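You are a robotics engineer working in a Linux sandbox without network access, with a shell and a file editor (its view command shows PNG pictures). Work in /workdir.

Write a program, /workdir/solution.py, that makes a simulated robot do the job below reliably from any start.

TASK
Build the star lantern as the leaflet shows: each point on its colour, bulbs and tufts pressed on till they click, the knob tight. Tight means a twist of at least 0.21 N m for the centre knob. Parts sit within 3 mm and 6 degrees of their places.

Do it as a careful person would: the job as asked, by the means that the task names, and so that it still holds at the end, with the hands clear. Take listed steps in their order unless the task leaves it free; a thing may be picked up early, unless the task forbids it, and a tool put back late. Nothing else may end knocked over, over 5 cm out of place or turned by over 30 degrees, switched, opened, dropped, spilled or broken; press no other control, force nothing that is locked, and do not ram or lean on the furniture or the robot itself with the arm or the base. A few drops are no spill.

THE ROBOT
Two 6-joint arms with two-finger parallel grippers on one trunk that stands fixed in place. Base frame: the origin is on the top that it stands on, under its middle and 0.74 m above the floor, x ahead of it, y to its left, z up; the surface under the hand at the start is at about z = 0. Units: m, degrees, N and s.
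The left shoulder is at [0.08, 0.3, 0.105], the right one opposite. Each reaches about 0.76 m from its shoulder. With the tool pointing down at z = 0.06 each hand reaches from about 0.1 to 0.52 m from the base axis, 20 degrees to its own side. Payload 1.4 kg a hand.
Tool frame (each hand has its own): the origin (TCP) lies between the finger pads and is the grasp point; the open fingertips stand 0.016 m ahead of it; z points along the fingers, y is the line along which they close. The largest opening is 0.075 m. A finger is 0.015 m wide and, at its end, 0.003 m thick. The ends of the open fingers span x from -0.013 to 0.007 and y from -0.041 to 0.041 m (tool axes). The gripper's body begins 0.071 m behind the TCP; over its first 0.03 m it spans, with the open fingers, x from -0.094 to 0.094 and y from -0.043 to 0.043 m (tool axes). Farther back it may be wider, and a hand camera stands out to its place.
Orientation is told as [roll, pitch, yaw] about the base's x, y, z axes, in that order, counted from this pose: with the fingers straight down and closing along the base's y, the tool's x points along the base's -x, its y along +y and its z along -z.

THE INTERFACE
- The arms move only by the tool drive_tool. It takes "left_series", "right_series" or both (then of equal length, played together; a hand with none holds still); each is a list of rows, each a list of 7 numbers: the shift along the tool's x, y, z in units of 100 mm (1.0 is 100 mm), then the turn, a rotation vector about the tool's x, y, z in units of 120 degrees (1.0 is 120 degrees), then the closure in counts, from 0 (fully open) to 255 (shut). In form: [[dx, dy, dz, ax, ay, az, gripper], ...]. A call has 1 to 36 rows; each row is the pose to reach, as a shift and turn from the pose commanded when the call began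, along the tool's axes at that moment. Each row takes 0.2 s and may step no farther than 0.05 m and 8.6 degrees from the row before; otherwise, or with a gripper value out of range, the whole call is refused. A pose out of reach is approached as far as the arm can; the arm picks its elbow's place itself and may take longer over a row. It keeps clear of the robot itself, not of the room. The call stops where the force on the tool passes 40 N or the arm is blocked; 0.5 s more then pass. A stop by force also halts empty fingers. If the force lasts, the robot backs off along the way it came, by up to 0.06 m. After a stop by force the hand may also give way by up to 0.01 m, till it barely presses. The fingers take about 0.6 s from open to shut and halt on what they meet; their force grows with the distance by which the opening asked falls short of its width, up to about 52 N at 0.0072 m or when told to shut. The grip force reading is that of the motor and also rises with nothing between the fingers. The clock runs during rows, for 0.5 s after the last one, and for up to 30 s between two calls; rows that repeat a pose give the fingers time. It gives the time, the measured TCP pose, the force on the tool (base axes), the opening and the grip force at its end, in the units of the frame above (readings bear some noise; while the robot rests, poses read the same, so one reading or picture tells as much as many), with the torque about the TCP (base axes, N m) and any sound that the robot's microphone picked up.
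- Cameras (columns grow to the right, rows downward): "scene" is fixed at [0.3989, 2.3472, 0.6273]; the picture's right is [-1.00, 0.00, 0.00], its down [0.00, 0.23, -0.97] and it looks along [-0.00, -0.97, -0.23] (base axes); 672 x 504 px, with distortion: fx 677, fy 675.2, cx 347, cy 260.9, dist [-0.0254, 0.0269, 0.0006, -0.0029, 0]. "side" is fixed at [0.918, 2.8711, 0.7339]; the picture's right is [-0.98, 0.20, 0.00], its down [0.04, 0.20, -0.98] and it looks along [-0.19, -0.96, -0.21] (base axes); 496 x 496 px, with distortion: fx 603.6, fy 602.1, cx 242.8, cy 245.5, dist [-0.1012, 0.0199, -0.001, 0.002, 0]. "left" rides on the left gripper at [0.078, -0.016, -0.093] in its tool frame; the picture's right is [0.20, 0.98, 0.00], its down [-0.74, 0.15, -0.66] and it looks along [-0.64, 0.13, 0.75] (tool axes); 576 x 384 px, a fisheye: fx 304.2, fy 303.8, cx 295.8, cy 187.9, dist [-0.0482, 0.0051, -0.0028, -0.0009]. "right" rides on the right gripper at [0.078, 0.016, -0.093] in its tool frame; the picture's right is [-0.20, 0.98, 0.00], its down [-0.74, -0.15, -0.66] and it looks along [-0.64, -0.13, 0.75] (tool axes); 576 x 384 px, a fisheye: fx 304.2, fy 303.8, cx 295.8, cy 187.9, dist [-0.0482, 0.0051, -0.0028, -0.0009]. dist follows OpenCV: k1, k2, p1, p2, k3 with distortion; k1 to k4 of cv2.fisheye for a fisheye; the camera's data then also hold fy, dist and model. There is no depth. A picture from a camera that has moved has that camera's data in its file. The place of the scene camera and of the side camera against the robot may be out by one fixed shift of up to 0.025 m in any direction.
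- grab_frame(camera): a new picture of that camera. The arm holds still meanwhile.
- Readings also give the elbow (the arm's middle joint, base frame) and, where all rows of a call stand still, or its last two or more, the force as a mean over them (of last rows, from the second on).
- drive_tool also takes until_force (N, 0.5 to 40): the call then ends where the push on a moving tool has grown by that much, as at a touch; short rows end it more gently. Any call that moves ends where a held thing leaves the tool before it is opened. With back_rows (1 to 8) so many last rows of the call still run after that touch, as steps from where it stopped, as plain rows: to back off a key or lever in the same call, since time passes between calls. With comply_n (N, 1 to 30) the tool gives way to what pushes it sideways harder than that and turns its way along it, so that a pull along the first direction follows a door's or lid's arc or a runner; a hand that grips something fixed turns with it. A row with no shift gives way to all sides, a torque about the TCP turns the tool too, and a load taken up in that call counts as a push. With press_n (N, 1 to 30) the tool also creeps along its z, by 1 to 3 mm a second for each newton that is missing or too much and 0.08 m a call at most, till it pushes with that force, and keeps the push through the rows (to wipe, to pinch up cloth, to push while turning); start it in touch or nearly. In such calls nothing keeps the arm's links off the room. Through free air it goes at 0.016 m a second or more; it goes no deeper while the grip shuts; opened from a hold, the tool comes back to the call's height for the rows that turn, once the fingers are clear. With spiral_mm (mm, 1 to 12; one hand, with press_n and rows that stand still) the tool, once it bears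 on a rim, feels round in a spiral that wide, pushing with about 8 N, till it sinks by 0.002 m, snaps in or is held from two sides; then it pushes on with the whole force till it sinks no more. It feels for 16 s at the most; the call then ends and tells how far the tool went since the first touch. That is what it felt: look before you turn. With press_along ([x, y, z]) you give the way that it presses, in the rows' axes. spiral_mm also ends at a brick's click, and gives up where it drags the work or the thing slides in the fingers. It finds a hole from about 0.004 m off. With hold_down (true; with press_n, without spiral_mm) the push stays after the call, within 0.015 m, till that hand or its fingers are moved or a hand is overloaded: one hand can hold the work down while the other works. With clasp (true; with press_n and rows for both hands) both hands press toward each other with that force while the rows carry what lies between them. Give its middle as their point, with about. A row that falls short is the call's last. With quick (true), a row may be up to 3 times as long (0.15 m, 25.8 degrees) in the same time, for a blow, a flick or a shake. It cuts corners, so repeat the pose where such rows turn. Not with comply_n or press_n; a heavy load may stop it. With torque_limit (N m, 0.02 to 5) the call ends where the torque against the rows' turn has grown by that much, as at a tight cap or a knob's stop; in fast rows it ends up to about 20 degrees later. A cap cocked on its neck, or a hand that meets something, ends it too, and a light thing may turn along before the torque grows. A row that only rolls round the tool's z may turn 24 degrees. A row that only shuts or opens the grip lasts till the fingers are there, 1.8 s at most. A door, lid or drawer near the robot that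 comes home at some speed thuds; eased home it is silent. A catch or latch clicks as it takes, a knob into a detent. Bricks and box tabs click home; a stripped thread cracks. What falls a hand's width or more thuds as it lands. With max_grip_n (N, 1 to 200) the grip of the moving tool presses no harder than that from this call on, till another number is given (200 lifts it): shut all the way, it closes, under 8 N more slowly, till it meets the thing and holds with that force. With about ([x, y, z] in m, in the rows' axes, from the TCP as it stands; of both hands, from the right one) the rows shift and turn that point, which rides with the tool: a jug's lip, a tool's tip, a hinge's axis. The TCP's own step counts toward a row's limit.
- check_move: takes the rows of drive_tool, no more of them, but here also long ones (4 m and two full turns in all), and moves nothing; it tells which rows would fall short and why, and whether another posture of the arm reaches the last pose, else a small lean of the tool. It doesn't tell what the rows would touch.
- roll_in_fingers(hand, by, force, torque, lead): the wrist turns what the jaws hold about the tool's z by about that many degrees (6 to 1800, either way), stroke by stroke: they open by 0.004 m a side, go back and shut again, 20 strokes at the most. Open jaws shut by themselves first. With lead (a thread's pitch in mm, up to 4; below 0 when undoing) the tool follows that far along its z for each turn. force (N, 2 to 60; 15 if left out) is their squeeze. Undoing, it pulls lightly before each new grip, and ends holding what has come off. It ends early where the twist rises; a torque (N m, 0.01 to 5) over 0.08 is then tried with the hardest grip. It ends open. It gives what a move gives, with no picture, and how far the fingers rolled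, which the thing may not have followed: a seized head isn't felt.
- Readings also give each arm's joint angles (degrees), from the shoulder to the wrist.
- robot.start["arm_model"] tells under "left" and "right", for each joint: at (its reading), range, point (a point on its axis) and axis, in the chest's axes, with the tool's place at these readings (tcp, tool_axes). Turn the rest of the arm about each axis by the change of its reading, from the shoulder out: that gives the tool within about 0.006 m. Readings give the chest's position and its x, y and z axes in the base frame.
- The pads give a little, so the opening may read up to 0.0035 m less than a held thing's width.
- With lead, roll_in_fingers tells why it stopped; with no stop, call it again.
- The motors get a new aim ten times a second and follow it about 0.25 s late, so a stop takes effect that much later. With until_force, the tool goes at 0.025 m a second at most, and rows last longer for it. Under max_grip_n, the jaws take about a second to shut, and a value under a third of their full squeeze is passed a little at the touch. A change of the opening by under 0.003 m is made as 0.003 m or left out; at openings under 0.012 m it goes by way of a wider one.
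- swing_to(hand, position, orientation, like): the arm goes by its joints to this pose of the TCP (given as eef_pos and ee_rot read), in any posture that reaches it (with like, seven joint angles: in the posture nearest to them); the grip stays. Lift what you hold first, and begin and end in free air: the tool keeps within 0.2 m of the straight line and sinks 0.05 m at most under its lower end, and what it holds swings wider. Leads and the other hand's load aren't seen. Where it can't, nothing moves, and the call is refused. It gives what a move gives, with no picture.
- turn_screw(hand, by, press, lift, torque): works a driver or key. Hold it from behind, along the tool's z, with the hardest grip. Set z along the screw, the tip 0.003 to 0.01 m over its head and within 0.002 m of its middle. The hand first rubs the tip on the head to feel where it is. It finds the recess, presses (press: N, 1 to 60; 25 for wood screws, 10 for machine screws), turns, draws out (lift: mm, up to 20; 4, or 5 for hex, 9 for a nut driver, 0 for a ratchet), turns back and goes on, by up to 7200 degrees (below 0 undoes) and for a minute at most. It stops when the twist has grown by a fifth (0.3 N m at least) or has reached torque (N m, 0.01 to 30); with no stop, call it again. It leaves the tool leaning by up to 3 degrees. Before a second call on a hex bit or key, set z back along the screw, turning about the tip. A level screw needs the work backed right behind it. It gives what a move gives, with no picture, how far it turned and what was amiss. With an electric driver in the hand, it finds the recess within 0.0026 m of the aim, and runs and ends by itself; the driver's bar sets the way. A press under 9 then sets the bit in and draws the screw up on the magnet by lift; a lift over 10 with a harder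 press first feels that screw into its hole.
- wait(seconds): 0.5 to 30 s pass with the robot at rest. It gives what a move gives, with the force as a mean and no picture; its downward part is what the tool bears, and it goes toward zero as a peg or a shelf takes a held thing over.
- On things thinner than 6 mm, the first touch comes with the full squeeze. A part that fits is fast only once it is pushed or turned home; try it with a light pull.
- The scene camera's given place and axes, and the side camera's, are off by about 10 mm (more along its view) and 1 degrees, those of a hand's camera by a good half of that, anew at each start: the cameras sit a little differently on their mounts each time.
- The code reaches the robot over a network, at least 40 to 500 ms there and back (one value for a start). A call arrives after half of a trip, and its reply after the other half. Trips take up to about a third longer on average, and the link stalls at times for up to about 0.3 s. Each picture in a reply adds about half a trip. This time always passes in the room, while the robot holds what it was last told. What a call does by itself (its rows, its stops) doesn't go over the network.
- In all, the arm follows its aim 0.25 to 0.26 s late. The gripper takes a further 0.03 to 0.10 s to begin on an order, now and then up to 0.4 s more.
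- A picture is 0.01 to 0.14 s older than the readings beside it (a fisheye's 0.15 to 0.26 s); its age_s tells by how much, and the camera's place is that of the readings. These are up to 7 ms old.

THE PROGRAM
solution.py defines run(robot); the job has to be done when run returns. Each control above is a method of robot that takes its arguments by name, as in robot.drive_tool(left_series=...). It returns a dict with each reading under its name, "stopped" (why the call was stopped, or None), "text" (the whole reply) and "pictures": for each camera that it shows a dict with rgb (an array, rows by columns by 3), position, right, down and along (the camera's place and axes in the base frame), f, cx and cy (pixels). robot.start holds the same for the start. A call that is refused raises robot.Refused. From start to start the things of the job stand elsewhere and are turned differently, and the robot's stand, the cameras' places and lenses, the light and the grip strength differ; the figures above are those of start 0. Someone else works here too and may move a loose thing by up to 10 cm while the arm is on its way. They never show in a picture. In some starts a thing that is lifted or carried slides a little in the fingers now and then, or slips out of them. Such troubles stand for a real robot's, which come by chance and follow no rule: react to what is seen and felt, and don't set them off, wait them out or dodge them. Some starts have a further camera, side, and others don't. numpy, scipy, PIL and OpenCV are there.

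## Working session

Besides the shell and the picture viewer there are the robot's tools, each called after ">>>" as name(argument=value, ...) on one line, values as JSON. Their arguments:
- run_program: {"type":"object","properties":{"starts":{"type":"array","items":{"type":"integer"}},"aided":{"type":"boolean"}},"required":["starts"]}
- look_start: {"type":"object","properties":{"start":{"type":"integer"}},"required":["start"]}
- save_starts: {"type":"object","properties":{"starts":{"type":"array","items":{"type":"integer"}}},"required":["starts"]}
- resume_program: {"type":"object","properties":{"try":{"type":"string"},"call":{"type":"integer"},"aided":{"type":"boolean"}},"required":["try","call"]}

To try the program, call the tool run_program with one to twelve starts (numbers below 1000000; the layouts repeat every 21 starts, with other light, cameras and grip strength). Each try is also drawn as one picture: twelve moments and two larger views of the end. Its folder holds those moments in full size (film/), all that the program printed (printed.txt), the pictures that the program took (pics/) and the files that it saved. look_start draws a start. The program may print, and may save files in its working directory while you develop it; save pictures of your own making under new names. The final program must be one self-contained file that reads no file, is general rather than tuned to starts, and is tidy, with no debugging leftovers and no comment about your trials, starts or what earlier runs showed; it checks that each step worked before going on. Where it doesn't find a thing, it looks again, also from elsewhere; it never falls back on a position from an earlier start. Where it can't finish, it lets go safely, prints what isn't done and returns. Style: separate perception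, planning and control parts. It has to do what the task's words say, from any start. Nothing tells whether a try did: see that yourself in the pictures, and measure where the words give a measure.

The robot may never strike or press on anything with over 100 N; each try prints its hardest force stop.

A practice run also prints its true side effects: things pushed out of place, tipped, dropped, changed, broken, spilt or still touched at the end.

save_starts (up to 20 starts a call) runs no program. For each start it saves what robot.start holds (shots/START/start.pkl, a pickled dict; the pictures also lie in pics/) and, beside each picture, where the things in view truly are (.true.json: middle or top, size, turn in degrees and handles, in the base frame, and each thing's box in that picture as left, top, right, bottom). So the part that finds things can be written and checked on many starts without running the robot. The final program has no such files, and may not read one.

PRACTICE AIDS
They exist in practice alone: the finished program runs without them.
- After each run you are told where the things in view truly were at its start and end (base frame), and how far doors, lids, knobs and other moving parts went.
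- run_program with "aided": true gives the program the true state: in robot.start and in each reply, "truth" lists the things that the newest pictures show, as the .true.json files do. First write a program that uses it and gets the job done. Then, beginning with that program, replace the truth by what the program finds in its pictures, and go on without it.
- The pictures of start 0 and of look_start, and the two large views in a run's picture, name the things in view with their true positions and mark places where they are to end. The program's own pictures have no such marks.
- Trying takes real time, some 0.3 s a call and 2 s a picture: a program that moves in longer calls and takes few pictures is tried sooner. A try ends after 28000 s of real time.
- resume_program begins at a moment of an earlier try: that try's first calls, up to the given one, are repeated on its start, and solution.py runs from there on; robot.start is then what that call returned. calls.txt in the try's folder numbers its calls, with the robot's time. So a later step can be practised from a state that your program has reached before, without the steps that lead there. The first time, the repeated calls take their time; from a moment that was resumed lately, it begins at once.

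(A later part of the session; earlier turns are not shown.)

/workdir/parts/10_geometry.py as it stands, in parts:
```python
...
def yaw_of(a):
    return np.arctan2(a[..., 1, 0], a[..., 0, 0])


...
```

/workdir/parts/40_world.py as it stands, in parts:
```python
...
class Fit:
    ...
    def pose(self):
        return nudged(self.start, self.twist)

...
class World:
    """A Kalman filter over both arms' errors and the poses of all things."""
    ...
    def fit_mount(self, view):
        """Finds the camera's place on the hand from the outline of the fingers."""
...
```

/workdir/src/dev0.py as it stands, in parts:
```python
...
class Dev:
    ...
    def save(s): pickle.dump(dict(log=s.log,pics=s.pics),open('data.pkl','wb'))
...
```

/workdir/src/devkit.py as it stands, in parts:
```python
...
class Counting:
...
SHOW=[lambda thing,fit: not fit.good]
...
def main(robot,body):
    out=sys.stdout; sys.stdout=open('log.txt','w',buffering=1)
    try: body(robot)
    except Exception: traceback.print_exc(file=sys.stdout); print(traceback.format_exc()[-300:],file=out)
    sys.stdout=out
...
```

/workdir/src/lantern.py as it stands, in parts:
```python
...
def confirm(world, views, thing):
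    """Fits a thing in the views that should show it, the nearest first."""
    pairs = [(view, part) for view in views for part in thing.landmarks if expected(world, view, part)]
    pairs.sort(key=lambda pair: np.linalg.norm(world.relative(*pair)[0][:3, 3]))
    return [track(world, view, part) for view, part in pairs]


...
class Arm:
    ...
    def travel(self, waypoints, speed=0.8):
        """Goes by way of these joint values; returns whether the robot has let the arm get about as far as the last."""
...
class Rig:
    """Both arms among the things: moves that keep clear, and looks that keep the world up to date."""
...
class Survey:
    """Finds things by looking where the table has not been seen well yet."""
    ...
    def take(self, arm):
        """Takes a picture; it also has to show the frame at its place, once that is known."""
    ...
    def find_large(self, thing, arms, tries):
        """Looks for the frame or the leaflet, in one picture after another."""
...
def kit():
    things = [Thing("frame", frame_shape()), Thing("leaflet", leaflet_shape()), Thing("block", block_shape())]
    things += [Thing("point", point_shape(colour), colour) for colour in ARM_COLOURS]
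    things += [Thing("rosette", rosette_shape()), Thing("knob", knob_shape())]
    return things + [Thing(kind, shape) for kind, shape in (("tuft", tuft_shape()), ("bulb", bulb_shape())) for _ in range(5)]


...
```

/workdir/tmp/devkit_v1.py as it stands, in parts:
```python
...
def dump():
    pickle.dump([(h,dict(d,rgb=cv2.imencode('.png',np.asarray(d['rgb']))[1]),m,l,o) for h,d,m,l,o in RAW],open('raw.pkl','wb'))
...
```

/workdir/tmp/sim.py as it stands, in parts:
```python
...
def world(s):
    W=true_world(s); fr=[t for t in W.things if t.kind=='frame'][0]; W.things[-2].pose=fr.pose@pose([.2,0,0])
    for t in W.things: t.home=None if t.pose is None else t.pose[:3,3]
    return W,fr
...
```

```bash
cd /workdir/runs && awk '/== blue point/{p=1} /checkpoint 5[0-9][0-9]/{p=0} p' 046_start135/log.txt | grep -v "fit #.*good1\|trim" | cut -c1-150 | head -80
```

```text
  == blue point left cost 10.50 pitch 65 [0.75 0.18] [ 0.38 -0.04] @407
   fit #411 blue point good0 m0.84 t0.12 n159 [ 1.06 -0.16 -1.07 -0.01 -0.14  0.18]
  miss 4.47 
  miss 1.02 
  grip off [ 0.36 -0.65  0.3  -0.3   1.15 -0.81] 
  opening 0.0150 41.50 
  STOP stopped in row 5 (left hand): the held thing left the tool; the commanded pose is now the measured one 
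  !! TROUBLE stopped in row 5 (left hand): the held thing left the tool; the commanded pose is now the measured one @420
  !! knocked away [] @430
   find blue point 4 views [array([752., 184.,  -0.,   0.])] True [0.17 0.15 0.08] 4s
   find blue point 4 views [array([749., 185.,   0.,   0.])] True [0.17 0.14 0.12] 6s
  seat point [182.22  25.8   -5.47  -0.1   -0.   -58.22]
  == blue point left cost 11.00 pitch 60 [0.75 0.19] [ 0.25 -0.09] @438
  SHORT [ 0.59  2.4  -3.92  1.32 -0.52 -0.45] 
   fit #441 blue point good0 m0.64 t0.50 n111 [-0.75  0.8  -3.53  0.16  1.33  0.4 ]
   fit #444 blue point good0 m0.57 t0.43 n175 [ 0.47 -3.    0.5   1.04  0.23 -0.86]
   fit #446 blue point good0 m0.55 t0.42 n187 [ 1.85 -2.35 -0.59  0.86 -0.38 -0.22]
  miss 0.80 
   fit #450 blue point good0 m0.71 t0.11 n208 [ 0.92 -2.35  2.36  1.29  0.63 -0.2 ]
  grip off [ 0.44  0.54  3.7  -0.01 -0.3  -0.05] 
  opening 0.0000 16.60 
  !! TROUBLE the fingers did not close on the blue point @452
  !! knocked away [] @462
   find blue point 4 views [array([752., 184.,  -0.,   0.])] True [0.14 0.12 0.09] 4s
   find blue point 4 views [array([749., 184.,   0.,   0.])] True [0.17 0.15 0.1 ] 7s
  seat point [182.62  24.64  -5.55  -0.06   0.02 -58.58]
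  == blue point left cost 12.60 pitch 60 [0.75 0.18] [ 0.25 -0.09] @470
   fit #472 blue point good0 m0.28 t0.28 n75 [ 3.81  0.32  3.31 -0.04 -0.03 -0.01]
   fit #473 blue point good0 m0.37 t0.47 n43 [ 0.34  0.07 -0.16  0.29 -1.16 -0.23]
  STOP stopped in row 1 (left hand): the force on the tool passed its limit at 40 N (the readings are from after the stop); the commanded pose is now 
  !! TROUBLE stopped in row 1 (left hand): the force on the tool passed its limit at 40 N (the readings are from after the stop); the commanded pose i
  STOP stopped in row 4 (left hand): the force on the tool passed its limit at 40 N (the readings are from after the stop); the commanded pose is now 
  seat point [182.62  24.64  -5.55  -0.06   0.02 -58.58]
  == blue point left cost 14.10 pitch 60 [0.75 0.18] [ 0.25 -0.09] @478
  SHORT [ 0.42 -1.08 -4.37  1.8   0.79  0.73] 
   fit #481 blue point good0 m0.32 t0.13 n181 [ 0.62 -0.22  0.99  0.36  0.18  0.37]
   fit #482 blue point good0 m0.36 t0.22 n184 [ 0.23 -0.93  2.66  0.61 -0.51  0.03]
  SHORT [-0.45 -3.24  3.73 -1.93 -1.    0.68] 
  STOP stopped in row 20 (left hand): the force on the tool passed its limit at 40 N (the readings are from after the stop); the commanded pose is now
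  !! TROUBLE stopped in row 20 (left hand): the force on the tool passed its limit at 40 N (the readings are from after the stop); the commanded pose 
  STOP stopped in row 4 (left hand): the force on the tool passed its limit at 40 N (the readings are from after the stop); the commanded pose is now 
  seat point [186.84  25.61  -5.55  -0.06   0.   -58.06]
  == blue point left cost 16.50 pitch 65 [0.75 0.18] [ 0.25 -0.09] @490
   fit #492 blue point good0 m0.10 t0.70 n29 [-0.61 -0.2   0.77 -0.01 -0.28 -0.1 ]
   fit #493 blue point good0 m0.23 t0.70 n26 [-2.93 -0.69  0.71 -0.11 -0.06 -0.04]
  miss 0.93 
  grip off [ 0.38 -0.92  2.83 -0.02 -0.02 -0.36] 
  opening 0.0150 41.80 
  held [ 2.93 -0.14  0.66 -0.37 -0.16  0.36] 
  set down [1.8  0.32 0.25 0.34 0.48 0.29] 
  seat point [-314.39 -245.18   -5.95   -0.18   -0.08 -104.46]
  == blue point left cost 1.40 pitch 30 [ 0.25 -0.09]  @515
  miss 0.84 
  grip off [-0.6  -1.22  2.89 -0.1   0.11  0.06] 
  opening 0.0147 42.50 
  held [ 3.19  0.1   1.62 -0.1   0.69 -0.17] 
   fit #529 frame good0 m0.00 t0.70 n0 [0. 0. 0. 0. 0. 0.]
   fit #530 frame good0 m0.00 t0.70 n0 [0. 0. 0. 0. 0. 0.]
   fit #535 white point good0 m0.12 t0.11 n119 [-0.23  0.14 -0.02  0.06  0.08  0.15]
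   fit #535 frame good0 m0.03 t0.70 n33 [ 0.02  0.02  0.02 -0.    0.   -0.  ]
   fit #536 white point good0 m0.10 t0.11 n121 [-0.37  0.5  -0.13  0.11 -0.05  0.15]
   fit #536 frame good0 m0.24 t0.70 n33 [ 0.05  0.   -0.01  0.    0.01  0.  ]
  !! TROUBLE the frame is not where it was @536
   find frame 1 views  True [ 0.19  0.18 -0.86] 2s
  SHORT [-0.51  2.63 -4.18  2.06 -0.13  0.49] 
   fit #548 frame good0 m0.61 t0.70 n28 [-0.29  0.09  0.39  0.   -0.18  0.06]
  miss 0.81 
  seat point [ 7.56  4.82  9.94 -0.07  0.5   0.17]
  seat point [-0.87  1.13  8.47  0.01  0.59  0.27]
  miss 0.72 
  seat point [-0.2   0.67  3.82  0.07  0.8   0.29]
  dipped point [-0.2   0.67  3.82  0.07  0.8   0.29]
  seat point [-1.19 -0.49  1.88 -0.14  1.14  0.04]
  seat point [-1.59 -0.73  0.98 -0.24  0.73  0.11]
```

```bash
cd /workdir && cat parts/67_survey.py parts/52_views.py; awk '/^checkpoint/{exit} {print}' runs/046_start145/log.txt | cut -c1-160 | head -70
```

```text
# =============================================================================
# Looking round
# =============================================================================

class Survey:
    """Finds things by looking where the table has not been seen well yet."""

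    def __init__(self, rig, area=AREA, fallen=False):
        self.rig, self.world, self.area, self.fallen = rig, rig.world, area, fallen
        self.cells = table_grid((area[0][1] - area[0][0]) / 28, area) + UP * 0.02
        self.seen = np.zeros(len(self.cells))
        self.views, self.doubts = [], 0

    def take(self, arm):
        """Takes a picture; it also has to show the frame at its place, once that is known."""
        view, frame = arm.view(), self.rig.frame
        self.views = self.views[-23:] + [view]
        self.seen = np.maximum(self.seen, sight(self.world, view, self.world.camera(view), self.cells))
        if frame.pose is not None:
            fits = confirm(self.world, [view], frame)
            self.doubts = 0 if any(fit.good for fit in fits) else self.doubts + bool(fits)
            if self.doubts > 1:
                raise Missing(frame)
        return view

    def interest(self):
        """How much each cell is worth a look: nothing behind the wall, under the frame or out of reach."""
        worth = ~taken([t for t in self.world.standing() if t.kind == "leaflet" or t.kind == "frame" and not self.fallen], self.cells)
        worth &= np.hypot(self.cells[:, 0] - 0.06, np.abs(self.cells[:, 1]) - 0.3) < 0.85
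        if self.rig.leaflet.pose is not None:
            worth &= apply(inverse(self.rig.leaflet.pose), self.cells)[:, 0] < 0.2
        centre = (0.4, 0.1) if self.rig.frame.pose is None else self.rig.frame.pose[:2, 3]
        return worth * np.clip((0.7 - np.linalg.norm(self.cells[:, :2] - centre, axis=1)) / 0.2, 0.05, 1)

    def explore(self, arms):
        """Takes the one picture that shows the most that is new."""
        offers, interest = [], self.interest()
        for arm in arms:
            angles, cameras = lookouts(self.rig.room(arm, SEARCH_FLOOR), self.rig.rng)
            gains = (sight(self.world, self.rig.samples[arm.hand], cameras[:250], self.cells) - self.seen).clip(0) @ interest
            gains /= effort(arm.angles, angles[:250])
            offers.append((gains.max(initial=0), arm, angles[np.argsort(-gains)]))
        _, arm, choices = max(offers, key=lambda offer: offer[0])
        with suppress(Trouble):
            self.rig.go(arm, choices, SEARCH_FLOOR)
        return self.take(arm)

    def find_large(self, thing, arms, tries):
        """Looks for the frame or the leaflet, in one picture after another."""
        for view in self.views[::-1] + [None] * tries:
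            if find(self.world, [view or self.explore(arms)], [thing], self.area):
                return True
            if view is None and (self.interest() @ (self.seen > 0.2)) > 0.9 * self.interest().sum():
                self.seen *= 0.3
        return False

    def knocked_away(self):
        """Gives up the places of loose parts that several pictures do not show there; returns those parts."""
        gone, before = [], self.world.snapshot()
        for thing in self.world.standing():
            if thing.name in SEATS and thing.seat is None:
                self.world.loosen(thing, 2 * NUDGE)
                fits = confirm(self.world, self.views[-8:], thing)
                gone += [thing] * (len(fits) > 1 and not any(fit.good for fit in fits))
        self.world.restore(before)
        for thing in gone:
            self.world.forget(thing)
        log("!! knocked away", [thing.name for thing in gone])
        return gone

    def find_small(self, things, arms, batches):
        """Looks for parts, with more pictures for as long as one is missing; also for others that a fall has hit."""
        sought = list(things)
        for count in batches:
            for _ in range(count):
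                self.explore(arms)
            sought += [thing for thing in self.knocked_away() if thing not in sought] if self.fallen else []
            for name in dict.fromkeys(thing.name for thing in sought):
                missing = [thing for thing in sought if thing.name == name and thing.pose is None]
                find(self.world, self.views, missing, self.area, self.fallen)
                for thing in missing:
                    if self.fallen and thing.pose is not None:
                        self.inspect(thing, arms)
            if all(thing.pose is not None for thing in things):
                return True
            self.seen *= 0.5
        return False

    def inspect(self, thing, arms):
        """Looks at a thing from close by and from several sides, and finds it anew in those pictures alone."""
        rig, views = self.rig, []
        for _ in range(4):
            eyes = [self.world.camera(view)[:3, 3] for view in views]
            offers = [(*close_ups(self.world, rig.room(arm), rig.samples[arm.hand], thing, eyes, rig.rng), arm) for arm in arms]
            choices, _, arm = max(offers, key=lambda offer: offer[1].max(initial=0))
            with suppress(Trouble):
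                rig.go(arm, choices)
            views.append(self.take(arm))
        area = apply(thing.pose, thing.shape.corners).mean(0)[:2, None] + np.array([-1, 1]) * (0.025 + thing.shape.radius / 2)
        self.world.forget(thing)
        log_views(self.world, views, thing, area)
        find(self.world, views, [thing], area, fallen=True)

    def calibrate(self, arm, count):
        """Learns an arm's errors from pictures of the frame taken in different postures."""
        for _ in range(count):
            with suppress(Trouble):
                self.rig.face(arm, self.rig.frame, self.rig.samples[arm.hand])
            self.take(arm)
        with suppress(Trouble):
            self.rig.park(arm, SEARCH_FLOOR)


def place_block(rig):
    """The block lies under the row of bulbs that stand in it."""
    row = np.array([thing.pose[:3, 3] for thing in rig.world.standing() if in_block(thing)])
    if len(row) > 1 and (rig.block.pose is None or not taken([rig.block], row).all()):
        direction = np.linalg.svd(row - row.mean(0))[2][0]
        rig.world.put(rig.block, flat_pose(*row.mean(0)[:2], bearing(direction)), np.zeros(6))


def find_all(rig, survey):
    world, arms = rig.world, list(rig.arms.values())
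    for thing in (rig.frame, rig.leaflet):
        if not survey.find_large(thing, arms, 24):
            raise Trouble(f"the {thing.name} is not to be seen")
    for arm in arms:
        survey.calibrate(arm, 5)
    world.loosen(rig.leaflet, NEW_SPREAD)
    confirm(world, survey.views, rig.leaflet)
    survey.find_small([thing for thing in world.things if thing.name in SEATS], arms, (9, 5, 5, 5, 5))
    place_block(rig)
    for thing in world.things:
        thing.home = None if thing.pose is None else thing.pose[:3, 3]


def look_round(rig):
    """Calibrates both arms and finds all things; begins anew if the frame is moved meanwhile."""
    survey = Survey(rig)
    for arm in rig.arms.values():
        rig.samples[arm.hand] = survey.take(arm)
        rig.world.fit_mount(rig.samples[arm.hand])
    for arm in rig.arms.values():
        arm.travel([arm.angles, PARKED])
    for _ in range(3):
        with suppress(Missing):
            return find_all(rig, survey)
        log("!! frame moved in survey")
        survey = Survey(rig)
        for thing in rig.world.things:
            if thing is not rig.leaflet:
                rig.world.forget(thing)
    return find_all(rig, survey)


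def look_for(rig, things, near=None):
    """Finds things of one kind anew: first round a place, then on the whole table."""
    arms = list(rig.arms.values())
    for area in ([near[:2, None] + [-0.17, 0.17]] if near is not None else []) + [AREA]:
        survey = Survey(rig, area, fallen=True)
        if things[0] is rig.frame:
            found = survey.find_large(rig.frame, arms, 10)
            if found:
                survey.calibrate(rig.arms[survey.views[-1].hand], 2)
        else:
            found = survey.find_small(things, arms, (12, 8, 8) if area is AREA else (4, 4))
        if found:
            break
    if things[0].kind == "bulb":
        place_block(rig)
    if all(thing.pose is None for thing in things):
        raise Trouble(f"the {things[0].name} is not to be seen")


# =============================================================================
# Planning: where to look from
# =============================================================================

def sight(world, sample, cameras, points):
    """How well each camera pose shows each point (0 to 1); sample is any view by that camera."""
    local = apply(inverse(cameras), points)
    pixels, distance = sample.picture.project(local), np.linalg.norm(local, axis=-1)
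    seen = sample.picture.inside(pixels, 20) & (sample.picture.sample(world.hand_mask(sample), pixels) == 0)
    steep = (cameras[..., None, 2, 3] - points[:, 2]) / distance
    return seen * np.clip(0.28 / distance, 0, 1) ** 2 * np.clip(steep / 0.6, 0, 1)


def lookouts(room, rng, count=2500):
    """Free joint values at which the camera looks down on the table, and its poses there."""
    arm = room.arm
    angles = rng.uniform([-100, -45, 35, 15, -50, -110], [100, 70, 140, 85, 50, 110], (count, 6)) * DEG
    tools = arm.tool(angles)
    cameras = tools @ arm.mount
    keep = np.flatnonzero((tools[:, 2, 3] > 0.07) & (cameras[:, 2, 3] < 0.42) & (cameras[:, 2, 2] < -0.35))
    keep = keep[room.clearance(angles[keep]) > 0.03]
    return angles[keep], cameras[keep]


def close_ups(world, room, sample, thing, earlier, rng, count=4000):
    """Free joint values for looking at a thing from close by, and their worth after looks from the earlier eyes."""
    corners = apply(thing.pose, thing.shape.corners)
    middle = corners.mean(0)
    tools = pose(middle + rng.uniform([-0.15, -0.15, 0.04], [0.15, 0.15, 0.18], (count, 3)),
                 tool_turn(rng.uniform(0, 2 * np.pi, count), rng.uniform(-25, 55, count) * DEG))
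    angles, margins = room.arm.solve(tools)
    keep = np.flatnonzero(margins > 4 * DEG)
    cameras = tools[keep] @ room.arm.mount
    rays = cameras[:, :3, 3] - middle
    worth = sight(world, sample, cameras, corners[::3]).mean(1) ** 4 / np.linalg.norm(rays, axis=1).clip(0.12 + 1.6 * thing.shape.radius)
    for eye in earlier:
        worth *= np.linalg.norm(unit(rays) - unit(eye - middle), axis=1)
    best = np.argsort(-worth)[:200]
    best = best[room.clearance(angles[keep[best]]) > 0.025] if len(best) else best
    return angles[keep[best]], worth[best]


def effort(start, angles):
    return 1 + 0.25 * np.linalg.norm((angles - start) * JOINT_EFFORT, axis=-1)


def lookouts_on(world, room, sample, start, thing, rng):
    """Lookouts on a thing, first those that are near and tell the most about its place and the arm's errors."""
    angles, cameras = lookouts(room, rng)
    quality = sight(world, sample, cameras, apply(thing.pose, thing.shape.corners[::7])).mean(1)
    best = np.argsort(-quality)[:40]
    doubts = []
    for q in angles[best]:
        slopes = world.relative(View(sample.hand, None, q, sample.lag, sample.opening), thing)[1] * np.repeat([1, 0.2], 3)[:, None]
        doubts.append(np.linalg.slogdet(np.eye(6) + slopes @ world.cov @ slopes.T / MM ** 2)[1])
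    return angles[best[np.argsort(-np.array(doubts) * quality[best] / effort(start, angles[best]))]]
   find frame 1 views  False [-1.] 0s
   find frame 1 views  False [-0.77] 0s
   find frame 1 views  False [] 0s
   find frame 1 views  True [ 0.25 -1.  ] 0s
   find leaflet 1 views  True [ 0.19 -1.   -1.  ] 0s
   fit #10 frame good1 m0.85 t0.99 n842 [-4.47 -4.06 -4.94  0.36 -0.28 -0.52]
   fit #12 frame good1 m0.85 t0.97 n964 [-0.78 -0.62  0.33  0.04 -0.05 -0.03]
   fit #14 frame good1 m0.88 t0.99 n948 [ 0.33  0.04  0.51 -0.1  -0.09 -0.04]
   fit #16 frame good1 m0.84 t0.99 n963 [ 2.63 -0.67 -0.15 -0.01  0.21  0.12]
   fit #18 frame good1 m0.87 t0.94 n971 [-0.04  1.22  0.28 -0.16 -0.01 -0.01]
   fit #21 frame good1 m0.88 t0.99 n846 [-23.45  -7.87   8.06   0.54  -2.31  -0.47]
   fit #24 frame good1 m0.88 t0.97 n954 [ 2.67 -4.11  0.3   0.33  0.58  0.26]
   fit #27 frame good1 m0.84 t0.98 n752 [-0.56 -0.36  0.06 -0.14 -0.09  0.03]
   fit #29 frame good1 m0.88 t0.99 n912 [-0.18 -3.53 -1.28  0.44 -0.05  0.22]
   fit #31 frame good1 m0.89 t0.99 n1062 [ 0.54 -0.53  0.01 -0.02  0.07 -0.01]
   fit #8 leaflet good1 m0.75 t0.97 n52 [ 3.94  2.36 -4.6   0.27  0.51 -0.11]
   fit #29 leaflet good1 m0.61 t0.83 n59 [ -7.8   26.55 -13.24  -0.3    1.09   1.2 ]
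   fit #6 leaflet good1 m0.67 t0.98 n84 [18.67 16.93 20.1   0.51 -0.37 -0.29]
  SHORT [-2.32  5.46  4.03  0.33  1.28 -0.14] 
  STOP stopped in row 6 (right hand): the force on the tool passed its limit at 48 N (the readings are from after the stop); the commanded pose is now the measu
  STOP stopped in row 5 (right hand): the arm was blocked (forearm on something outside); the commanded pose is now the measured one 
  STOP stopped in row 5 (right hand): the arm was blocked; the commanded pose is now the measured one 
  STOP stopped in row 4 (right hand): the arm was blocked (forearm on something outside); the commanded pose is now the measured one 
  STOP stopped in row 5 (right hand): the arm was blocked (forearm on something outside); the commanded pose is now the measured one 
  SHORT [ 0.45 -1.59  3.02 -3.7  -0.16 -0.46] 
   find red point 23 views  True [ 0.17 -0.6  -0.63] 5s
   find white point 23 views  True [ 0.15 -0.68 -0.75] 3s
   find blue point 23 views  True [ 0.19 -0.65 -0.71] 3s
   find green point 23 views  True [ 0.17 -0.63 -0.67] 4s
   find yellow point 23 views  True [ 0.15  0.15 -0.77] 3s
   find rosette 23 views  True [ 0.18 -0.78 -0.8 ] 1s
   find knob 23 views  True [ 0.12 -0.75 -0.77] 1s
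   find tuft 23 views  False [0.16 0.15 0.14 0.13 0.12 0.1  0.1 ] 3s
   find bulb 23 views  False [ 0.16  0.16  0.16  0.16 -0.86 -0.86 -0.9 ] 3s
  SHORT [-4.47  1.83  1.31  0.01 -1.33  0.96] 
   fit #62 frame good1 m0.85 t0.95 n325 [ 0.48  0.7  -0.98 -0.11  0.08 -0.03]
  STOP stopped in row 11 (right hand): the arm was blocked; the commanded pose is now the measured one 
   find tuft 24 views  True [0.11 0.1  0.07] 2s
   find bulb 24 views  True [ 0.17 -0.87 -1.  ] 3s
SURVEY leaflet [-0.45 -0.17] 178, red  2, whit 2, blue 2, gree 2, yell 1, rose 4, knob 999, tuft 2, tuft 2, tuft 2, tuft 2, tuft 76, bulb 3, bulb 3, bulb 3, bul
```

```bash
cd /workdir && cat parts/45_search.py; ls runs/046_start145 | head -20 | tr '\n' ' '
```

```text
# =============================================================================
# Perception: finding things and keeping track of them
# =============================================================================

AREA = (-0.15, 0.95), (-0.65, 0.85)
IN_BLOCK, SMALL, LARGE = 6 * MM, 0.02, 0.1
NEW_SPREAD = np.array([0.008, 0.008, 0.0003, 0.002, 0.002, 0.1])
FALLEN_SPREAD = np.array([5 * MM, 5 * MM, 0.5 * MM, 0.2 * DEG, 0.2 * DEG, 15 * DEG])
LEANING_SPREAD = np.array([5 * MM, 5 * MM, 4 * MM, 8 * DEG, 8 * DEG, 15 * DEG])
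SLIDE_SPREAD = np.array([3 * MM, 0.2 * MM, 3 * MM, 0.5 * DEG, 5 * DEG, 3 * DEG])
HEADINGS = np.arange(0, 360, 15) * DEG
TURNS = pose(rot=turn(2, HEADINGS))


def in_block(thing):
    upright = thing.kind == "bulb" and not thing.holder and lean_of(thing.pose) < 15 * DEG
    return upright and abs(thing.pose[2, 3] - IN_BLOCK) < 3 * MM


def table_grid(step, area=AREA):
    x, y = np.meshgrid(*[np.arange(low, high, step) for low, high in area])
    return np.c_[x.ravel(), y.ravel(), np.zeros(x.size)]


def votes(world, views, spots, places):
    """How well colour spots agree with the views, for each place (-0.5 to 0.5). Of a stack of spots the palest counts."""
    total, weight = np.zeros(len(places)), np.full(len(places), 0.4)
    count = sum(len(points) for points, _ in spots)
    for view in views:
        distance = np.linalg.norm(places[:, :3, 3] - world.camera(view)[:3, 3], axis=1)
        nearness = np.minimum(0.3 / distance, 1.2) ** 2 / count
        for points, colour in spots:
            pixels, seen = world.in_sight(view, apply(places, points.reshape(-1, 3)).reshape(len(places), len(points), -1, 3))
            shares, seen = view.picture.sample(view.picture.colours[COLOURS.index(colour)], pixels).min(2), seen.all(2)
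            total += nearness * (seen * (shares - 0.5)).sum(1)
            weight += nearness * seen.sum(1)
    return total / weight


def over_cloud(points, cloud, margin):
    """Which points lie over a convex cloud, or within margin of it."""
    sides = half_spaces(cloud[:, :2])
    return (points[:, :2] @ sides[:, :2].T + sides[:, 2]).max(1) < margin


def taken(things, points, margin=0.0):
    """Which points lie over one of these things, or within margin of it."""
    out = np.zeros(len(points), bool)
    for thing in things:
        for body in [circle(0.145)] if thing.kind == "frame" else thing.shape.bodies:
            out |= over_cloud(points, apply(thing.pose, body), margin)
    return out


def on_top(things, cells):
    """The cells, lifted onto whatever of these things stands there."""
    for cloud in (apply(thing.pose, body) for thing in things for body in thing.shape.bodies):
        cells = np.maximum(cells, np.where(over_cloud(cells, cloud, 0)[:, None], [-9, -9, cloud[:, 2].max()], -9))
    return cells


def top_spots(thing, rest):
    """The colour spots that show from above of a thing in a resting pose, and of the tops of the large parts on it."""
    eye, parts = apply(inverse(rest), 10 * UP[None])[0], [part for part in thing.mounted if part.kind in RESTING]
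    spots = thing.shape.spots + [(apply(part.seat, p), c) for part in parts for p, c in part.shape.spots[:1]]
    for shape, back in [(thing.shape, pose())] + [(part.shape, inverse(part.seat)) for part in parts]:
        spots = [(p[~hidden(apply(back, p + 2 * MM * unit(eye)), apply(back, eye[None])[0], shape.faces)], c) for p, c in spots]
        spots = [(p, c) for p, c in spots if len(p) and c != "dark"]
    return [(apply(rest, p), c) for p, c in spots]


def appearance(thing, rest):
    """A thing in a resting pose: a key spot near its middle, its colour spots, and spots close by and far off that lack its colour."""
    shape, spots = thing.shape, top_spots(thing, rest)
    points, colour = min(spots, key=lambda group: np.hypot(*group[0].T[:2]).min())
    key = (circle(0.008, 0.02, 3), "white") if thing.kind == "frame" else (points[[np.hypot(*points.T[:2]).argmin()]] * UP, colour)
    corners = apply(rest, shape.corners)
    rim, directions = along(outline(corners * [1, 1, 0], UP), shape.radius / 2.5)
    rim, height = rim + np.cross(directions, UP) * (2 * MM + grid_step(thing) / 2), corners[:, 2].max()
    wide = circle(np.hypot(*corners.T[:2]).max() + 0.4 * height, 0.3 * height, 12)
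    return key, spots, (np.stack([rim, rim + UP * height], 1), colour), (wide, colour)


def candidates(world, views, thing, rest, cells):
    """The likeliest places of a thing that lies in a resting pose on one of the cells, best first."""
    shape, step = thing.shape, grid_step(thing)
    key, spots, close, wide = appearance(thing, rest)
    turning = not shape.round or abs(rest[2, 2]) < 0.5
    terms = [(1, spots + shape.halo)] + ([] if shape.radius > LARGE else [(-0.6, [close]), (-0.8 * shape.round, [wide])])

    def merit(places, stride=1):
        return sum(weight * votes(world, views, [(p[::stride], c) for p, c in group], places) for weight, group in terms if weight)

    sign, key = (-1, (circle(0.06, 0.04, 8), "wood")) if len(thing.landmarks) > 1 else (1, key)
    score = sign * votes(world, views, [key], pose(cells)) if len(cells) else np.zeros(0)
    cells, score = cells[score > 0], score[score > 0]
    if not len(cells):
        return
    if shape.radius < LARGE:
        score -= votes(world, views, [(wide[0][::2], wide[1])], pose(cells))
    cells = cells[np.argsort(-score)[:2500 if shape.radius > LARGE else 500]]
    places = (pose(cells[:, None]) @ TURNS[:None if turning else 1]).reshape(-1, 4, 4)
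    for stride in (4, 1):
        score = merit(places, stride)
        best = np.argsort(-score)[:600]
        places, score = places[best], score[best]
    nearby = np.array(list(itertools.product((-1, -0.5, 0, 0.5, 1), repeat=3))) * [step, step, 12 * DEG * turning]
    nearby, found = flat_pose(*np.unique(nearby, axis=0).T), []
    for place in places[score > 0.05 - 0.1 * bool(thing.mounted)]:
        if all(np.linalg.norm(difference(place, other) * [1, 1, 1, 0, 0, 2 * step * (not shape.round)]) > 3 * step for other in found):
            found.append(place)
            score = merit(place @ nearby)
            weights = np.exp(70 * (score - score.max()))
            middle = np.average(np.c_[nearby[:, :2, 3], yaw_of(nearby)], axis=0, weights=weights)
            yield place @ flat_pose(*middle)


def grid_step(thing):
    return np.clip(thing.shape.radius / 3.5, 3.5 * MM, 15 * MM)


def expected(world, view, thing):
    """Whether enough of a thing should show in a view to be worth a fit."""
    place = world.relative(view, thing)[0]
    if np.linalg.norm(place[:3, 3]) > min(0.3 + 8 * thing.shape.radius, 0.8):
        return False
    points = apply(place, thing.shape.edges(inverse(place)[:3, 3])[0][::3])
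    seen = view.picture.inside(view.picture.project(points))
    seen[seen] = ~world.cover(view, thing)(points[seen])
    return seen.mean() > (0.06 if thing.mounted else 0.3 if thing.shape.radius > 0.1 or thing.seat is not None else 0.55)


def track(world, view, thing):
    """Fits a thing in a view, and takes the fit in if it is good. A held part may have slid."""
    def slid():
        return np.linalg.norm(np.cross(fit.twist[:3], unit(fit.start[:3, 3]))) > 1.5 * MM or np.linalg.norm(fit.twist[3:]) > 5 * DEG

    fit, slopes = world.fit(view, thing)
    if thing.holder and (slid() or not fit.good):
        before, first = world.snapshot(), fit
        world.loosen(thing, SLIDE_SPREAD)
        fit, slopes = world.fit(view, thing)
        if not (fit.good and slid() and fit.match > max(0.7, first.match - 0.03)):
            world.restore(before)
            fit = first
        log("slide?", fit is not first, fit.twist * ([1000] * 3 + [1 / DEG] * 3))
    log_fit(world, view, thing, fit)
    if fit.good:
        world.correct(slopes, fit.info, fit.pull)
    return fit


def confirm(world, views, thing):
    """Fits a thing in the views that should show it, the nearest first."""
    pairs = [(view, part) for view in views for part in thing.landmarks if expected(world, view, part)]
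    pairs.sort(key=lambda pair: np.linalg.norm(world.relative(*pair)[0][:3, 3]))
    return [track(world, view, part) for view, part in pairs]


def buried(world, thing):
    """Whether the core of a loose part reaches into a thing that is no smaller."""
    corners = apply(thing.pose, thing.shape.corners)
    core = 0.4 * corners + 0.6 * corners.mean(0)
    others = [t for t in world.standing(but=thing) if t.kind != "block" and t.shape.radius >= thing.shape.radius]
    return thing.seat is None and any((apply(inverse(t.pose), core) @ faces[:, :3].T + faces[:, 3]).max(1).min() < -MM
                                      for t in others for faces in t.shape.faces)


def try_at(world, views, thing, place, spread):
    """Puts a thing at a place and fits it in the views; once more from there if only some of them agree."""
    before = world.snapshot()
    world.put(thing, place, spread)
    fits = confirm(world, views, thing)
    if len({fit.good for fit in fits}) < 2:
        return fits
    place = thing.pose
    world.restore(before)
    world.put(thing, place, spread)
    return confirm(world, views, thing)


def proof(world, views, thing, place, spread):
    """By how much the views bear out a thing near a place; above 0 if they do."""
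    before = world.snapshot()
    fits = try_at(world, views, thing, place, spread)
    agreed, impossible = sum(fit.good for fit in fits), buried(world, thing)
    world.restore(before)
    if impossible or not fits:
        return -1.0
    match = (sum(fit.match for fit in fits) + 0.275) / (len(fits) + 0.5) - 0.25 * max(0.7 - np.mean([fit.tint for fit in fits]), 0)
    doubtful = 3 * agreed <= len(fits) or agreed < min(len(views), 2) - (agreed == len(fits))
    return match - (0.5 if thing.shape.radius > LARGE and not thing.landmarks[1:] else 0.69) - 0.5 * doubtful


def usual_places(world, views, thing, cells, count):
    """Places at which a thing may stand on the table, or a bulb in its block."""
    others = [t for t in world.standing(but=thing) if t.kind != "block" and t.shape.radius >= thing.shape.radius]
    rest = pose(UP * IN_BLOCK * (thing.kind == "bulb"))
    for place in itertools.islice(candidates(world, views, thing, rest, cells[~taken(others, cells, 6 * MM)]), count):
        yield place @ rest


def fallen_places(world, views, thing, cells, count):
    """Places at which a thing may lie in any of its rests, on the table or on top of other things."""
    others = world.standing(but=thing)
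    cells = cells[~taken([t for t in others if t.kind == "leaflet" or t.shape.radius < SMALL], cells, 4 * MM)]
    cells = on_top([t for t in others if t.kind != "leaflet"], cells)
    for seat in SEATS[thing.name] if thing.kind in RESTING else ():
        yield next(t for t in others if t.kind == "frame").pose @ seat
    for rest in [pose()] * (thing.kind != "bulb") + thing.shape.rests:
        spins = TURNS[::3] if thing.shape.round and abs(rest[2, 2]) < 0.99 else TURNS[:1]
        for place in itertools.islice(candidates(world, views, thing, rest, cells), count):
            yield from place @ spins @ rest


def offers_for(world, views, thing, area, count, fallen):
    """Places at which a thing may be, as (merit, pose, spread), the best first."""
    def rated(places, spread, handicap):
        return [(proof(world, views, thing, place, spread) - handicap, place, spread) for place in places]

    cells = table_grid(grid_step(thing), area)
    offers = rated(usual_places(world, views, thing, cells, count + 4), NEW_SPREAD * [1, 1, 1, 1, 1, not thing.shape.round], 0)
    if fallen:
        offers += rated(fallen_places(world, views, thing, cells, count + 2), FALLEN_SPREAD, 0.02)
        offers += rated([offer[1] for offer in sorted(offers, key=lambda offer: -offer[0])[:count + 7]], LEANING_SPREAD, 0.07)
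    return sorted(offers, key=lambda offer: -offer[0])


def find(world, views, things, area=AREA, fallen=False):
    """Looks for things of one kind in the views, and takes those that they bear out best into the world."""
    missing = [thing for thing in things if thing.pose is None]
    offers = offers_for(world, views, missing[0], area, len(missing), fallen) if missing else []
    log_offers(offers)
    for merit, place, spread in offers:
        if merit > 0 and missing:
            before = world.snapshot()
            try_at(world, views, missing[0], place, spread)
            if buried(world, missing[0]):
                world.restore(before)
            else:
                missing.pop(0)
    for thing in world.standing():
        if thing.shape.radius < SMALL and buried(world, thing):
            world.forget(thing)
    return not missing
calls.txt case_0119_bulb.pkl case_0128_bulb.pkl case_0132_bulb.pkl case_0229_bulb.pkl case_0238_bulb.pkl case_0287_yellowpoint.pkl case_0288_yellowpoint.pkl case_0328_redpoint.pkl case_0333_redpoint.pkl case_0334_redpoint.pkl case_0336_redpoint.pkl case_0338_redpoint.pkl case_0343_greenpoint.pkl case_0345_greenpoint.pkl case_0382_redpoint.pkl case_0389_redpoint.pkl case_0515_bluepoint.pkl case_0567_greenpoint.pkl case_0585_greenpoint.pkl 
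```

```bash
cd /workdir && sed -n '/def leaflet_shape/,/^def [a-z_]*(/p' parts/20_shapes.py; cat > solution.py <<'EOF'
import sys; sys.path[:0]=['/workdir/src']
import devkit
def body(robot):
    devkit.SHOW[0]=lambda thing,fit: thing.kind=='leaflet'
    rig=devkit.Rig(devkit.Counting(robot),devkit.World(devkit.kit())); survey=devkit.Survey(rig)
    for arm in rig.arms.values():
        rig.samples[arm.hand] = survey.take(arm)
        rig.world.fit_mount(rig.samples[arm.hand])
    for arm in rig.arms.values():
        arm.travel([arm.angles, devkit.PARKED])
    for thing in (rig.frame, rig.leaflet):
        print(survey.find_large(thing, list(rig.arms.values()), 24), thing.pose[:2,3], devkit.yaw_of(thing.pose)/devkit.DEG)
    devkit.pickle.dump((rig.world,[v.raw for v in survey.views]),open('sv.pkl','wb'))
    devkit.confirm(rig.world,survey.views,rig.leaflet)
def run(robot): devkit.main(robot,body)
EOF
cp solution.py tmp/stub_leaf.py; sed -n 1,140p parts/40_world.py
```

```text
def leaflet_shape():
    """The leaflet with the wall behind it: origin in the middle of its front edge, x toward the wall."""
    shape = Shape(8)
    shape.solid(np.array([(x, y, z) for x, z in ((0, 0), (96, 265), (193, 0)) for y in (-210, 210)]) * MM)
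    shape.solid(np.array(list(itertools.product((205, 300), (-1500, 1500), (0, 900)))) * MM)
    shape.line(np.array([(96, 210, 265), (0, 210, 0), (0, -210, 0), (96, -210, 265)]) * MM, "white", closed=False)
    shape.paint(along(np.array([(40, 200, 110), (4, 200, 11), (4, -200, 11), (40, -200, 110)]) * MM, 20 * MM, False)[0], "white")
    shape.surround(along(level([(20, 230), (-18, 230), (-18, -230), (20, -230)], 0), 20 * MM, False)[0])
    return shape


def block_shape():


# =============================================================================
# Perception: fitting models to pictures
# =============================================================================

class Fit:
    """A shape's pose in one picture, refined from a guess by its edges.

    start is the guess in the camera's axes, spread the covariance of its twist,
    and covered tells for points in the camera's axes whether something hides them.
    """

    def __init__(self, picture, shape, start, spread, covered, blur):
        self.picture, self.shape, self.start, self.covered = picture, shape, start, covered
        self.spread = spread + blur
        doubt, results = self.doubt(), []
        for approach in (self.as_guessed, self.by_outline, self.by_colour):
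            self.twist, self.info, self.pull = np.zeros(6), np.zeros((6, 6)), np.zeros(6)
            self.count = self.match = 0
            approach(doubt)
            for reach in (2.5, 2.0):
                self.refine(reach)
            self.tint = agreement(picture, shape, self.pose, covered)
            strain = self.twist @ np.linalg.solve(self.spread, self.twist)
            results.append((self.good + self.match - 0.004 * strain, dict(vars(self))))
            if self.good and self.match > 0.82:
                break
        vars(self).update(max(results, key=lambda result: result[0])[1])
        soften = np.linalg.inv(np.eye(6) + self.info @ blur)
        self.info, self.pull = soften @ self.info, soften @ self.pull

    @property
    def pose(self):
        return nudged(self.start, self.twist)

    @property
    def good(self):
        sharp = self.count >= 25 and self.match > 0.75
        return (self.count >= np.clip(150 * self.shape.radius, 10, 24) and self.match > self.shape.crispness
                and self.tint > (0.18 if sharp else 0.55))

    def slopes(self, points, pulls):
        return np.c_[pulls, np.cross(points - self.start[:3, 3], pulls)]

    def doubt(self):
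        """How many pixels the guess may be off."""
        points = apply(self.start, self.shape.corners[::max(len(self.shape.corners) // 24, 1)])
        points = points[self.picture.inside(self.picture.project(points), -30)]
        worst = 0.0
        for direction in np.eye(3)[:2] if len(points) else ():
            slopes = self.slopes(points, image_edges(self.picture, points, np.tile(direction, (len(points), 1)))[2])
            worst = max(worst, np.einsum("ni,ij,nj->n", slopes, self.spread, slopes).mean())
        return np.clip(3 * np.sqrt(worst), 3, 60)

    def as_guessed(self, doubt):
        self.refine(min(doubt, 4))

    def by_outline(self, doubt):
        self.slide(doubt, with_edges=True)
        for reach in (7, 5, 3.5):
            self.refine(min(doubt, reach))

    def by_colour(self, doubt):
        reach = min(doubt, 8 if self.slide(doubt, with_edges=False) else 45)
        while reach > 2.5:
            self.refine(reach, by_colour=True)
            reach *= 0.65

    def slide(self, reach, with_edges):
        """Shifts the guess across the picture to where its colours, and its edges too, agree best."""
        picture = self.picture
        points, colours = visible_spots(picture, self.shape, self.start, self.covered)
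        if len(points) < 4:
            return False
        shifts = np.stack(np.meshgrid(*[np.linspace(-reach, reach, 2 * int(reach / 2) + 1)] * 2), -1).reshape(-1, 2)
        pixels = picture.project(points) + shifts[:, None]
        score = sum(picture.sample(picture.colours[c], pixels[:, colours == c]).sum(1) for c in np.unique(colours)) / len(points)
        rim, directions, _ = self.visible_edges()
        if with_edges and len(rim):
            stride = len(rim) // 150 + 1
            pixels, normals, _ = image_edges(picture, rim[::stride], directions[::stride])
            pixels = pixels + shifts[:, None]
            change = picture.sample(picture.image, pixels + 1.5 * normals) - picture.sample(picture.image, pixels - 1.5 * normals)
            score += np.minimum(np.linalg.norm(change, axis=-1) / 45, 1).mean(1)
        weights = np.exp(40 * score - 40 * score.max() - 2 * (shifts ** 2).sum(1) / reach ** 2)
        best = np.linalg.norm(shifts - shifts[weights.argmax()], axis=1) < 6
        shift = np.average(shifts[best], axis=0, weights=weights[best])
        middle = np.tile(points.mean(0), (2, 1))
        _, normals, pulls = image_edges(picture, middle, np.eye(3)[:2])
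        slopes = self.slopes(middle, pulls)
        self.twist = self.spread @ slopes.T @ np.linalg.solve(slopes @ self.spread @ slopes.T + np.eye(2), normals @ shift)
        return True

    def visible_edges(self):
        """Points and directions in the camera's axes, and inner colours, of the edges that should show."""
        now = self.pose
        eye = inverse(now)[:3, 3]
        points, directions, inner = self.shape.edges(eye)
        keep = self.picture.inside(self.picture.project(apply(now, points)))
        keep[keep] = ~hidden(points[keep], eye, self.shape.faces)
        keep[keep] = ~self.covered(apply(now, points[keep]))
        return apply(now, points[keep]), directions[keep] @ now[:3, :3].T, inner[keep]

    def refine(self, reach, by_colour=False):
        points, directions, inner = self.visible_edges()
        keep = (inner >= 0) | (not by_colour)
        if keep.sum() < 6:
            return
        picture, points = self.picture, points[keep]
        pixels, normals, pulls = image_edges(picture, points, directions[keep])
        offsets, strength = picture.find_edges(pixels, normals, reach, inner[keep] if by_colour else None)
        slopes = self.slopes(points, pulls)
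        offsets += slopes @ self.twist
        density = min(1, self.shape.spacing * picture.focal[0] / np.linalg.norm(points, axis=1).mean() / 4)
        for _ in range(5):
            miss = offsets - slopes @ self.twist
            weights = density * strength / (1 + (4 * miss / reach) ** 2) * min(1, 2.5 / reach)
            self.info, self.pull = slopes.T @ (slopes * weights[:, None]), slopes.T @ (weights * offsets)
            self.twist = np.linalg.solve(np.eye(6) + self.spread @ self.info, self.spread @ self.pull)
        self.count, self.match = len(miss), np.mean((np.abs(miss) < 1.2) & (strength > 0.2))
        self.pixels = pixels  # dev


def visible_spots(picture, shape, place, covered):
    """The shape's colour spots that should show, in the camera's axes, and their colours."""
    points = np.vstack([np.zeros((0, 3))] + [p for p, _ in shape.spots])
    colours = np.array([COLOURS.index(c) for p, c in shape.spots for _ in p], int)
    eye = inverse(place)[:3, 3]
    keep = picture.inside(picture.project(apply(place, points)))
    keep[keep] = ~hidden(points[keep] + 2 * MM * unit(eye - points[keep]), eye, shape.faces)
    keep[keep] = ~covered(apply(place, points[keep]))
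    return apply(place, points[keep]), colours[keep]


def agreement(picture, shape, place, covered):
    """How well a shape's colours show at a place in the camera's axes; middling if few of them are in view."""
    points, colours = visible_spots(picture, shape, place, covered)
    u, v = picture.project(points).round().astype(int).T
    return (picture.colours[colours, v, u].sum() + 2 * 0.7) / (len(points) + 2)
```

>>> run_program(starts=[145])

```text
start 145: the program ran to its end; ended at 17 s after 8 calls; force stops 0; side effects: none; picture: runs/047_start145/film.png
truly, at the start (base frame, m): star frame middle [0.501, -0.072, 0.039], turned -178.0 degrees; red star point middle [0.8, -0.033, 0.032], turned 5.0 degrees; yellow star point middle [0.273, -0.143, 0.032], turned -101.0 degrees; green star point middle [0.752, -0.177, 0.032], turned 12.0 degrees; blue star point middle [0.729, 0.172, 0.032], turned 2.0 degrees; white star point middle [0.153, -0.136, 0.032], turned -98.0 degrees; centre rosette middle [-0.001, -0.12, 0.009], turned -160.0 degrees; lantern bulb middle [0.252, 0.166, 0.022], turned -158.0 degrees; lantern bulb middle [0.213, 0.15, 0.022], turned -158.0 degrees; lantern bulb middle [0.175, 0.134, 0.022], turned -158.0 degrees; lantern bulb middle [0.136, 0.118, 0.022], turned -158.0 degrees; lantern bulb middle [0.097, 0.102, 0.022], turned -158.0 degrees; tinsel tuft middle [0.422, 0.123, 0.014], turned -155.0 degrees; tinsel tuft middle [0.312, -0.017, 0.014], turned 154.0 degrees; tinsel tuft middle [0.197, 0.045, 0.014], turned 163.0 degrees; tinsel tuft middle [0.125, 0.047, 0.014], turned -167.0 degrees
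truly, at the end (base frame, m): star frame middle [0.501, -0.072, 0.039], turned -178.0 degrees; red star point middle [0.8, -0.033, 0.032], turned 5.0 degrees; yellow star point middle [0.273, -0.143, 0.032], turned -101.0 degrees; green star point middle [0.752, -0.177, 0.032], turned 12.0 degrees; blue star point middle [0.729, 0.172, 0.032], turned 2.0 degrees; white star point middle [0.153, -0.136, 0.032], turned -98.0 degrees; centre rosette middle [-0.001, -0.12, 0.009], turned -160.0 degrees; lantern bulb middle [0.252, 0.166, 0.022], turned -158.0 degrees; lantern bulb middle [0.213, 0.15, 0.022], turned -158.0 degrees; lantern bulb middle [0.175, 0.134, 0.022], turned -158.0 degrees; lantern bulb middle [0.136, 0.118, 0.022], turned -158.0 degrees; lantern bulb middle [0.097, 0.102, 0.022], turned -158.0 degrees; tinsel tuft middle [0.422, 0.123, 0.014], turned -155.0 degrees; tinsel tuft middle [0.312, -0.017, 0.014], turned 154.0 degrees; tinsel tuft middle [0.197, 0.045, 0.014], turned 163.0 degrees; tinsel tuft middle [0.125, 0.047, 0.014], turned -167.0 degrees
```

```bash
cd /workdir/runs/047_start145 && cat log.txt; ls . pics; python3 -c "
from PIL import Image
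import glob
fs=sorted(glob.glob('pics/*left.png')+glob.glob('pics/*right.png'))[-4:]+sorted(glob.glob('fit_*.png'))
print(fs)
W=Image.new('RGB',(576*3,384*2))
for i,f in enumerate(fs[:6]): W.paste(Image.open(f),(576*(i%3),384*(i//3)))
W.save('/workdir/tmp/a.png')"
```

```text
   find frame 1 views  False [-1.] 0s
   find frame 1 views  False [-0.77] 0s
   find frame 1 views  False [] 0s
   find frame 1 views  True [ 0.26 -1.  ] 0s
True [ 0.52 -0.07] -87.33765793927176
   find leaflet 1 views  True [ 0.18  0.16 -1.  ] 0s
True [0.31 0.37] 89.99126187276869
   fit #8 leaflet good1 m0.78 t0.97 n51 [ 0.85 -4.29 -7.12 -0.32 -0.08 -0.37]
   fit #6 leaflet good1 m0.70 t0.98 n79 [-4.72 32.91 17.94 -0.4  -1.84  3.  ]
.:
calls.txt
film
film.png
fit_0006_leaflet.png
fit_0008_leaflet.png
log.txt
moves.pkl
pics
printed.txt
solution.py
sv.pkl

pics:
000_left.json
000_left.png
000_right.json
000_right.png
000_scene.json
000_scene.png
000_side.json
000_side.png
001_left.json
001_left.png
002_right.json
002_right.png
008_right.json
008_right.png
010_left.json
010_left.png
['pics/001_left.png', 'pics/002_right.png', 'pics/008_right.png', 'pics/010_left.png', 'fit_0006_leaflet.png', 'fit_0008_leaflet.png']
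```

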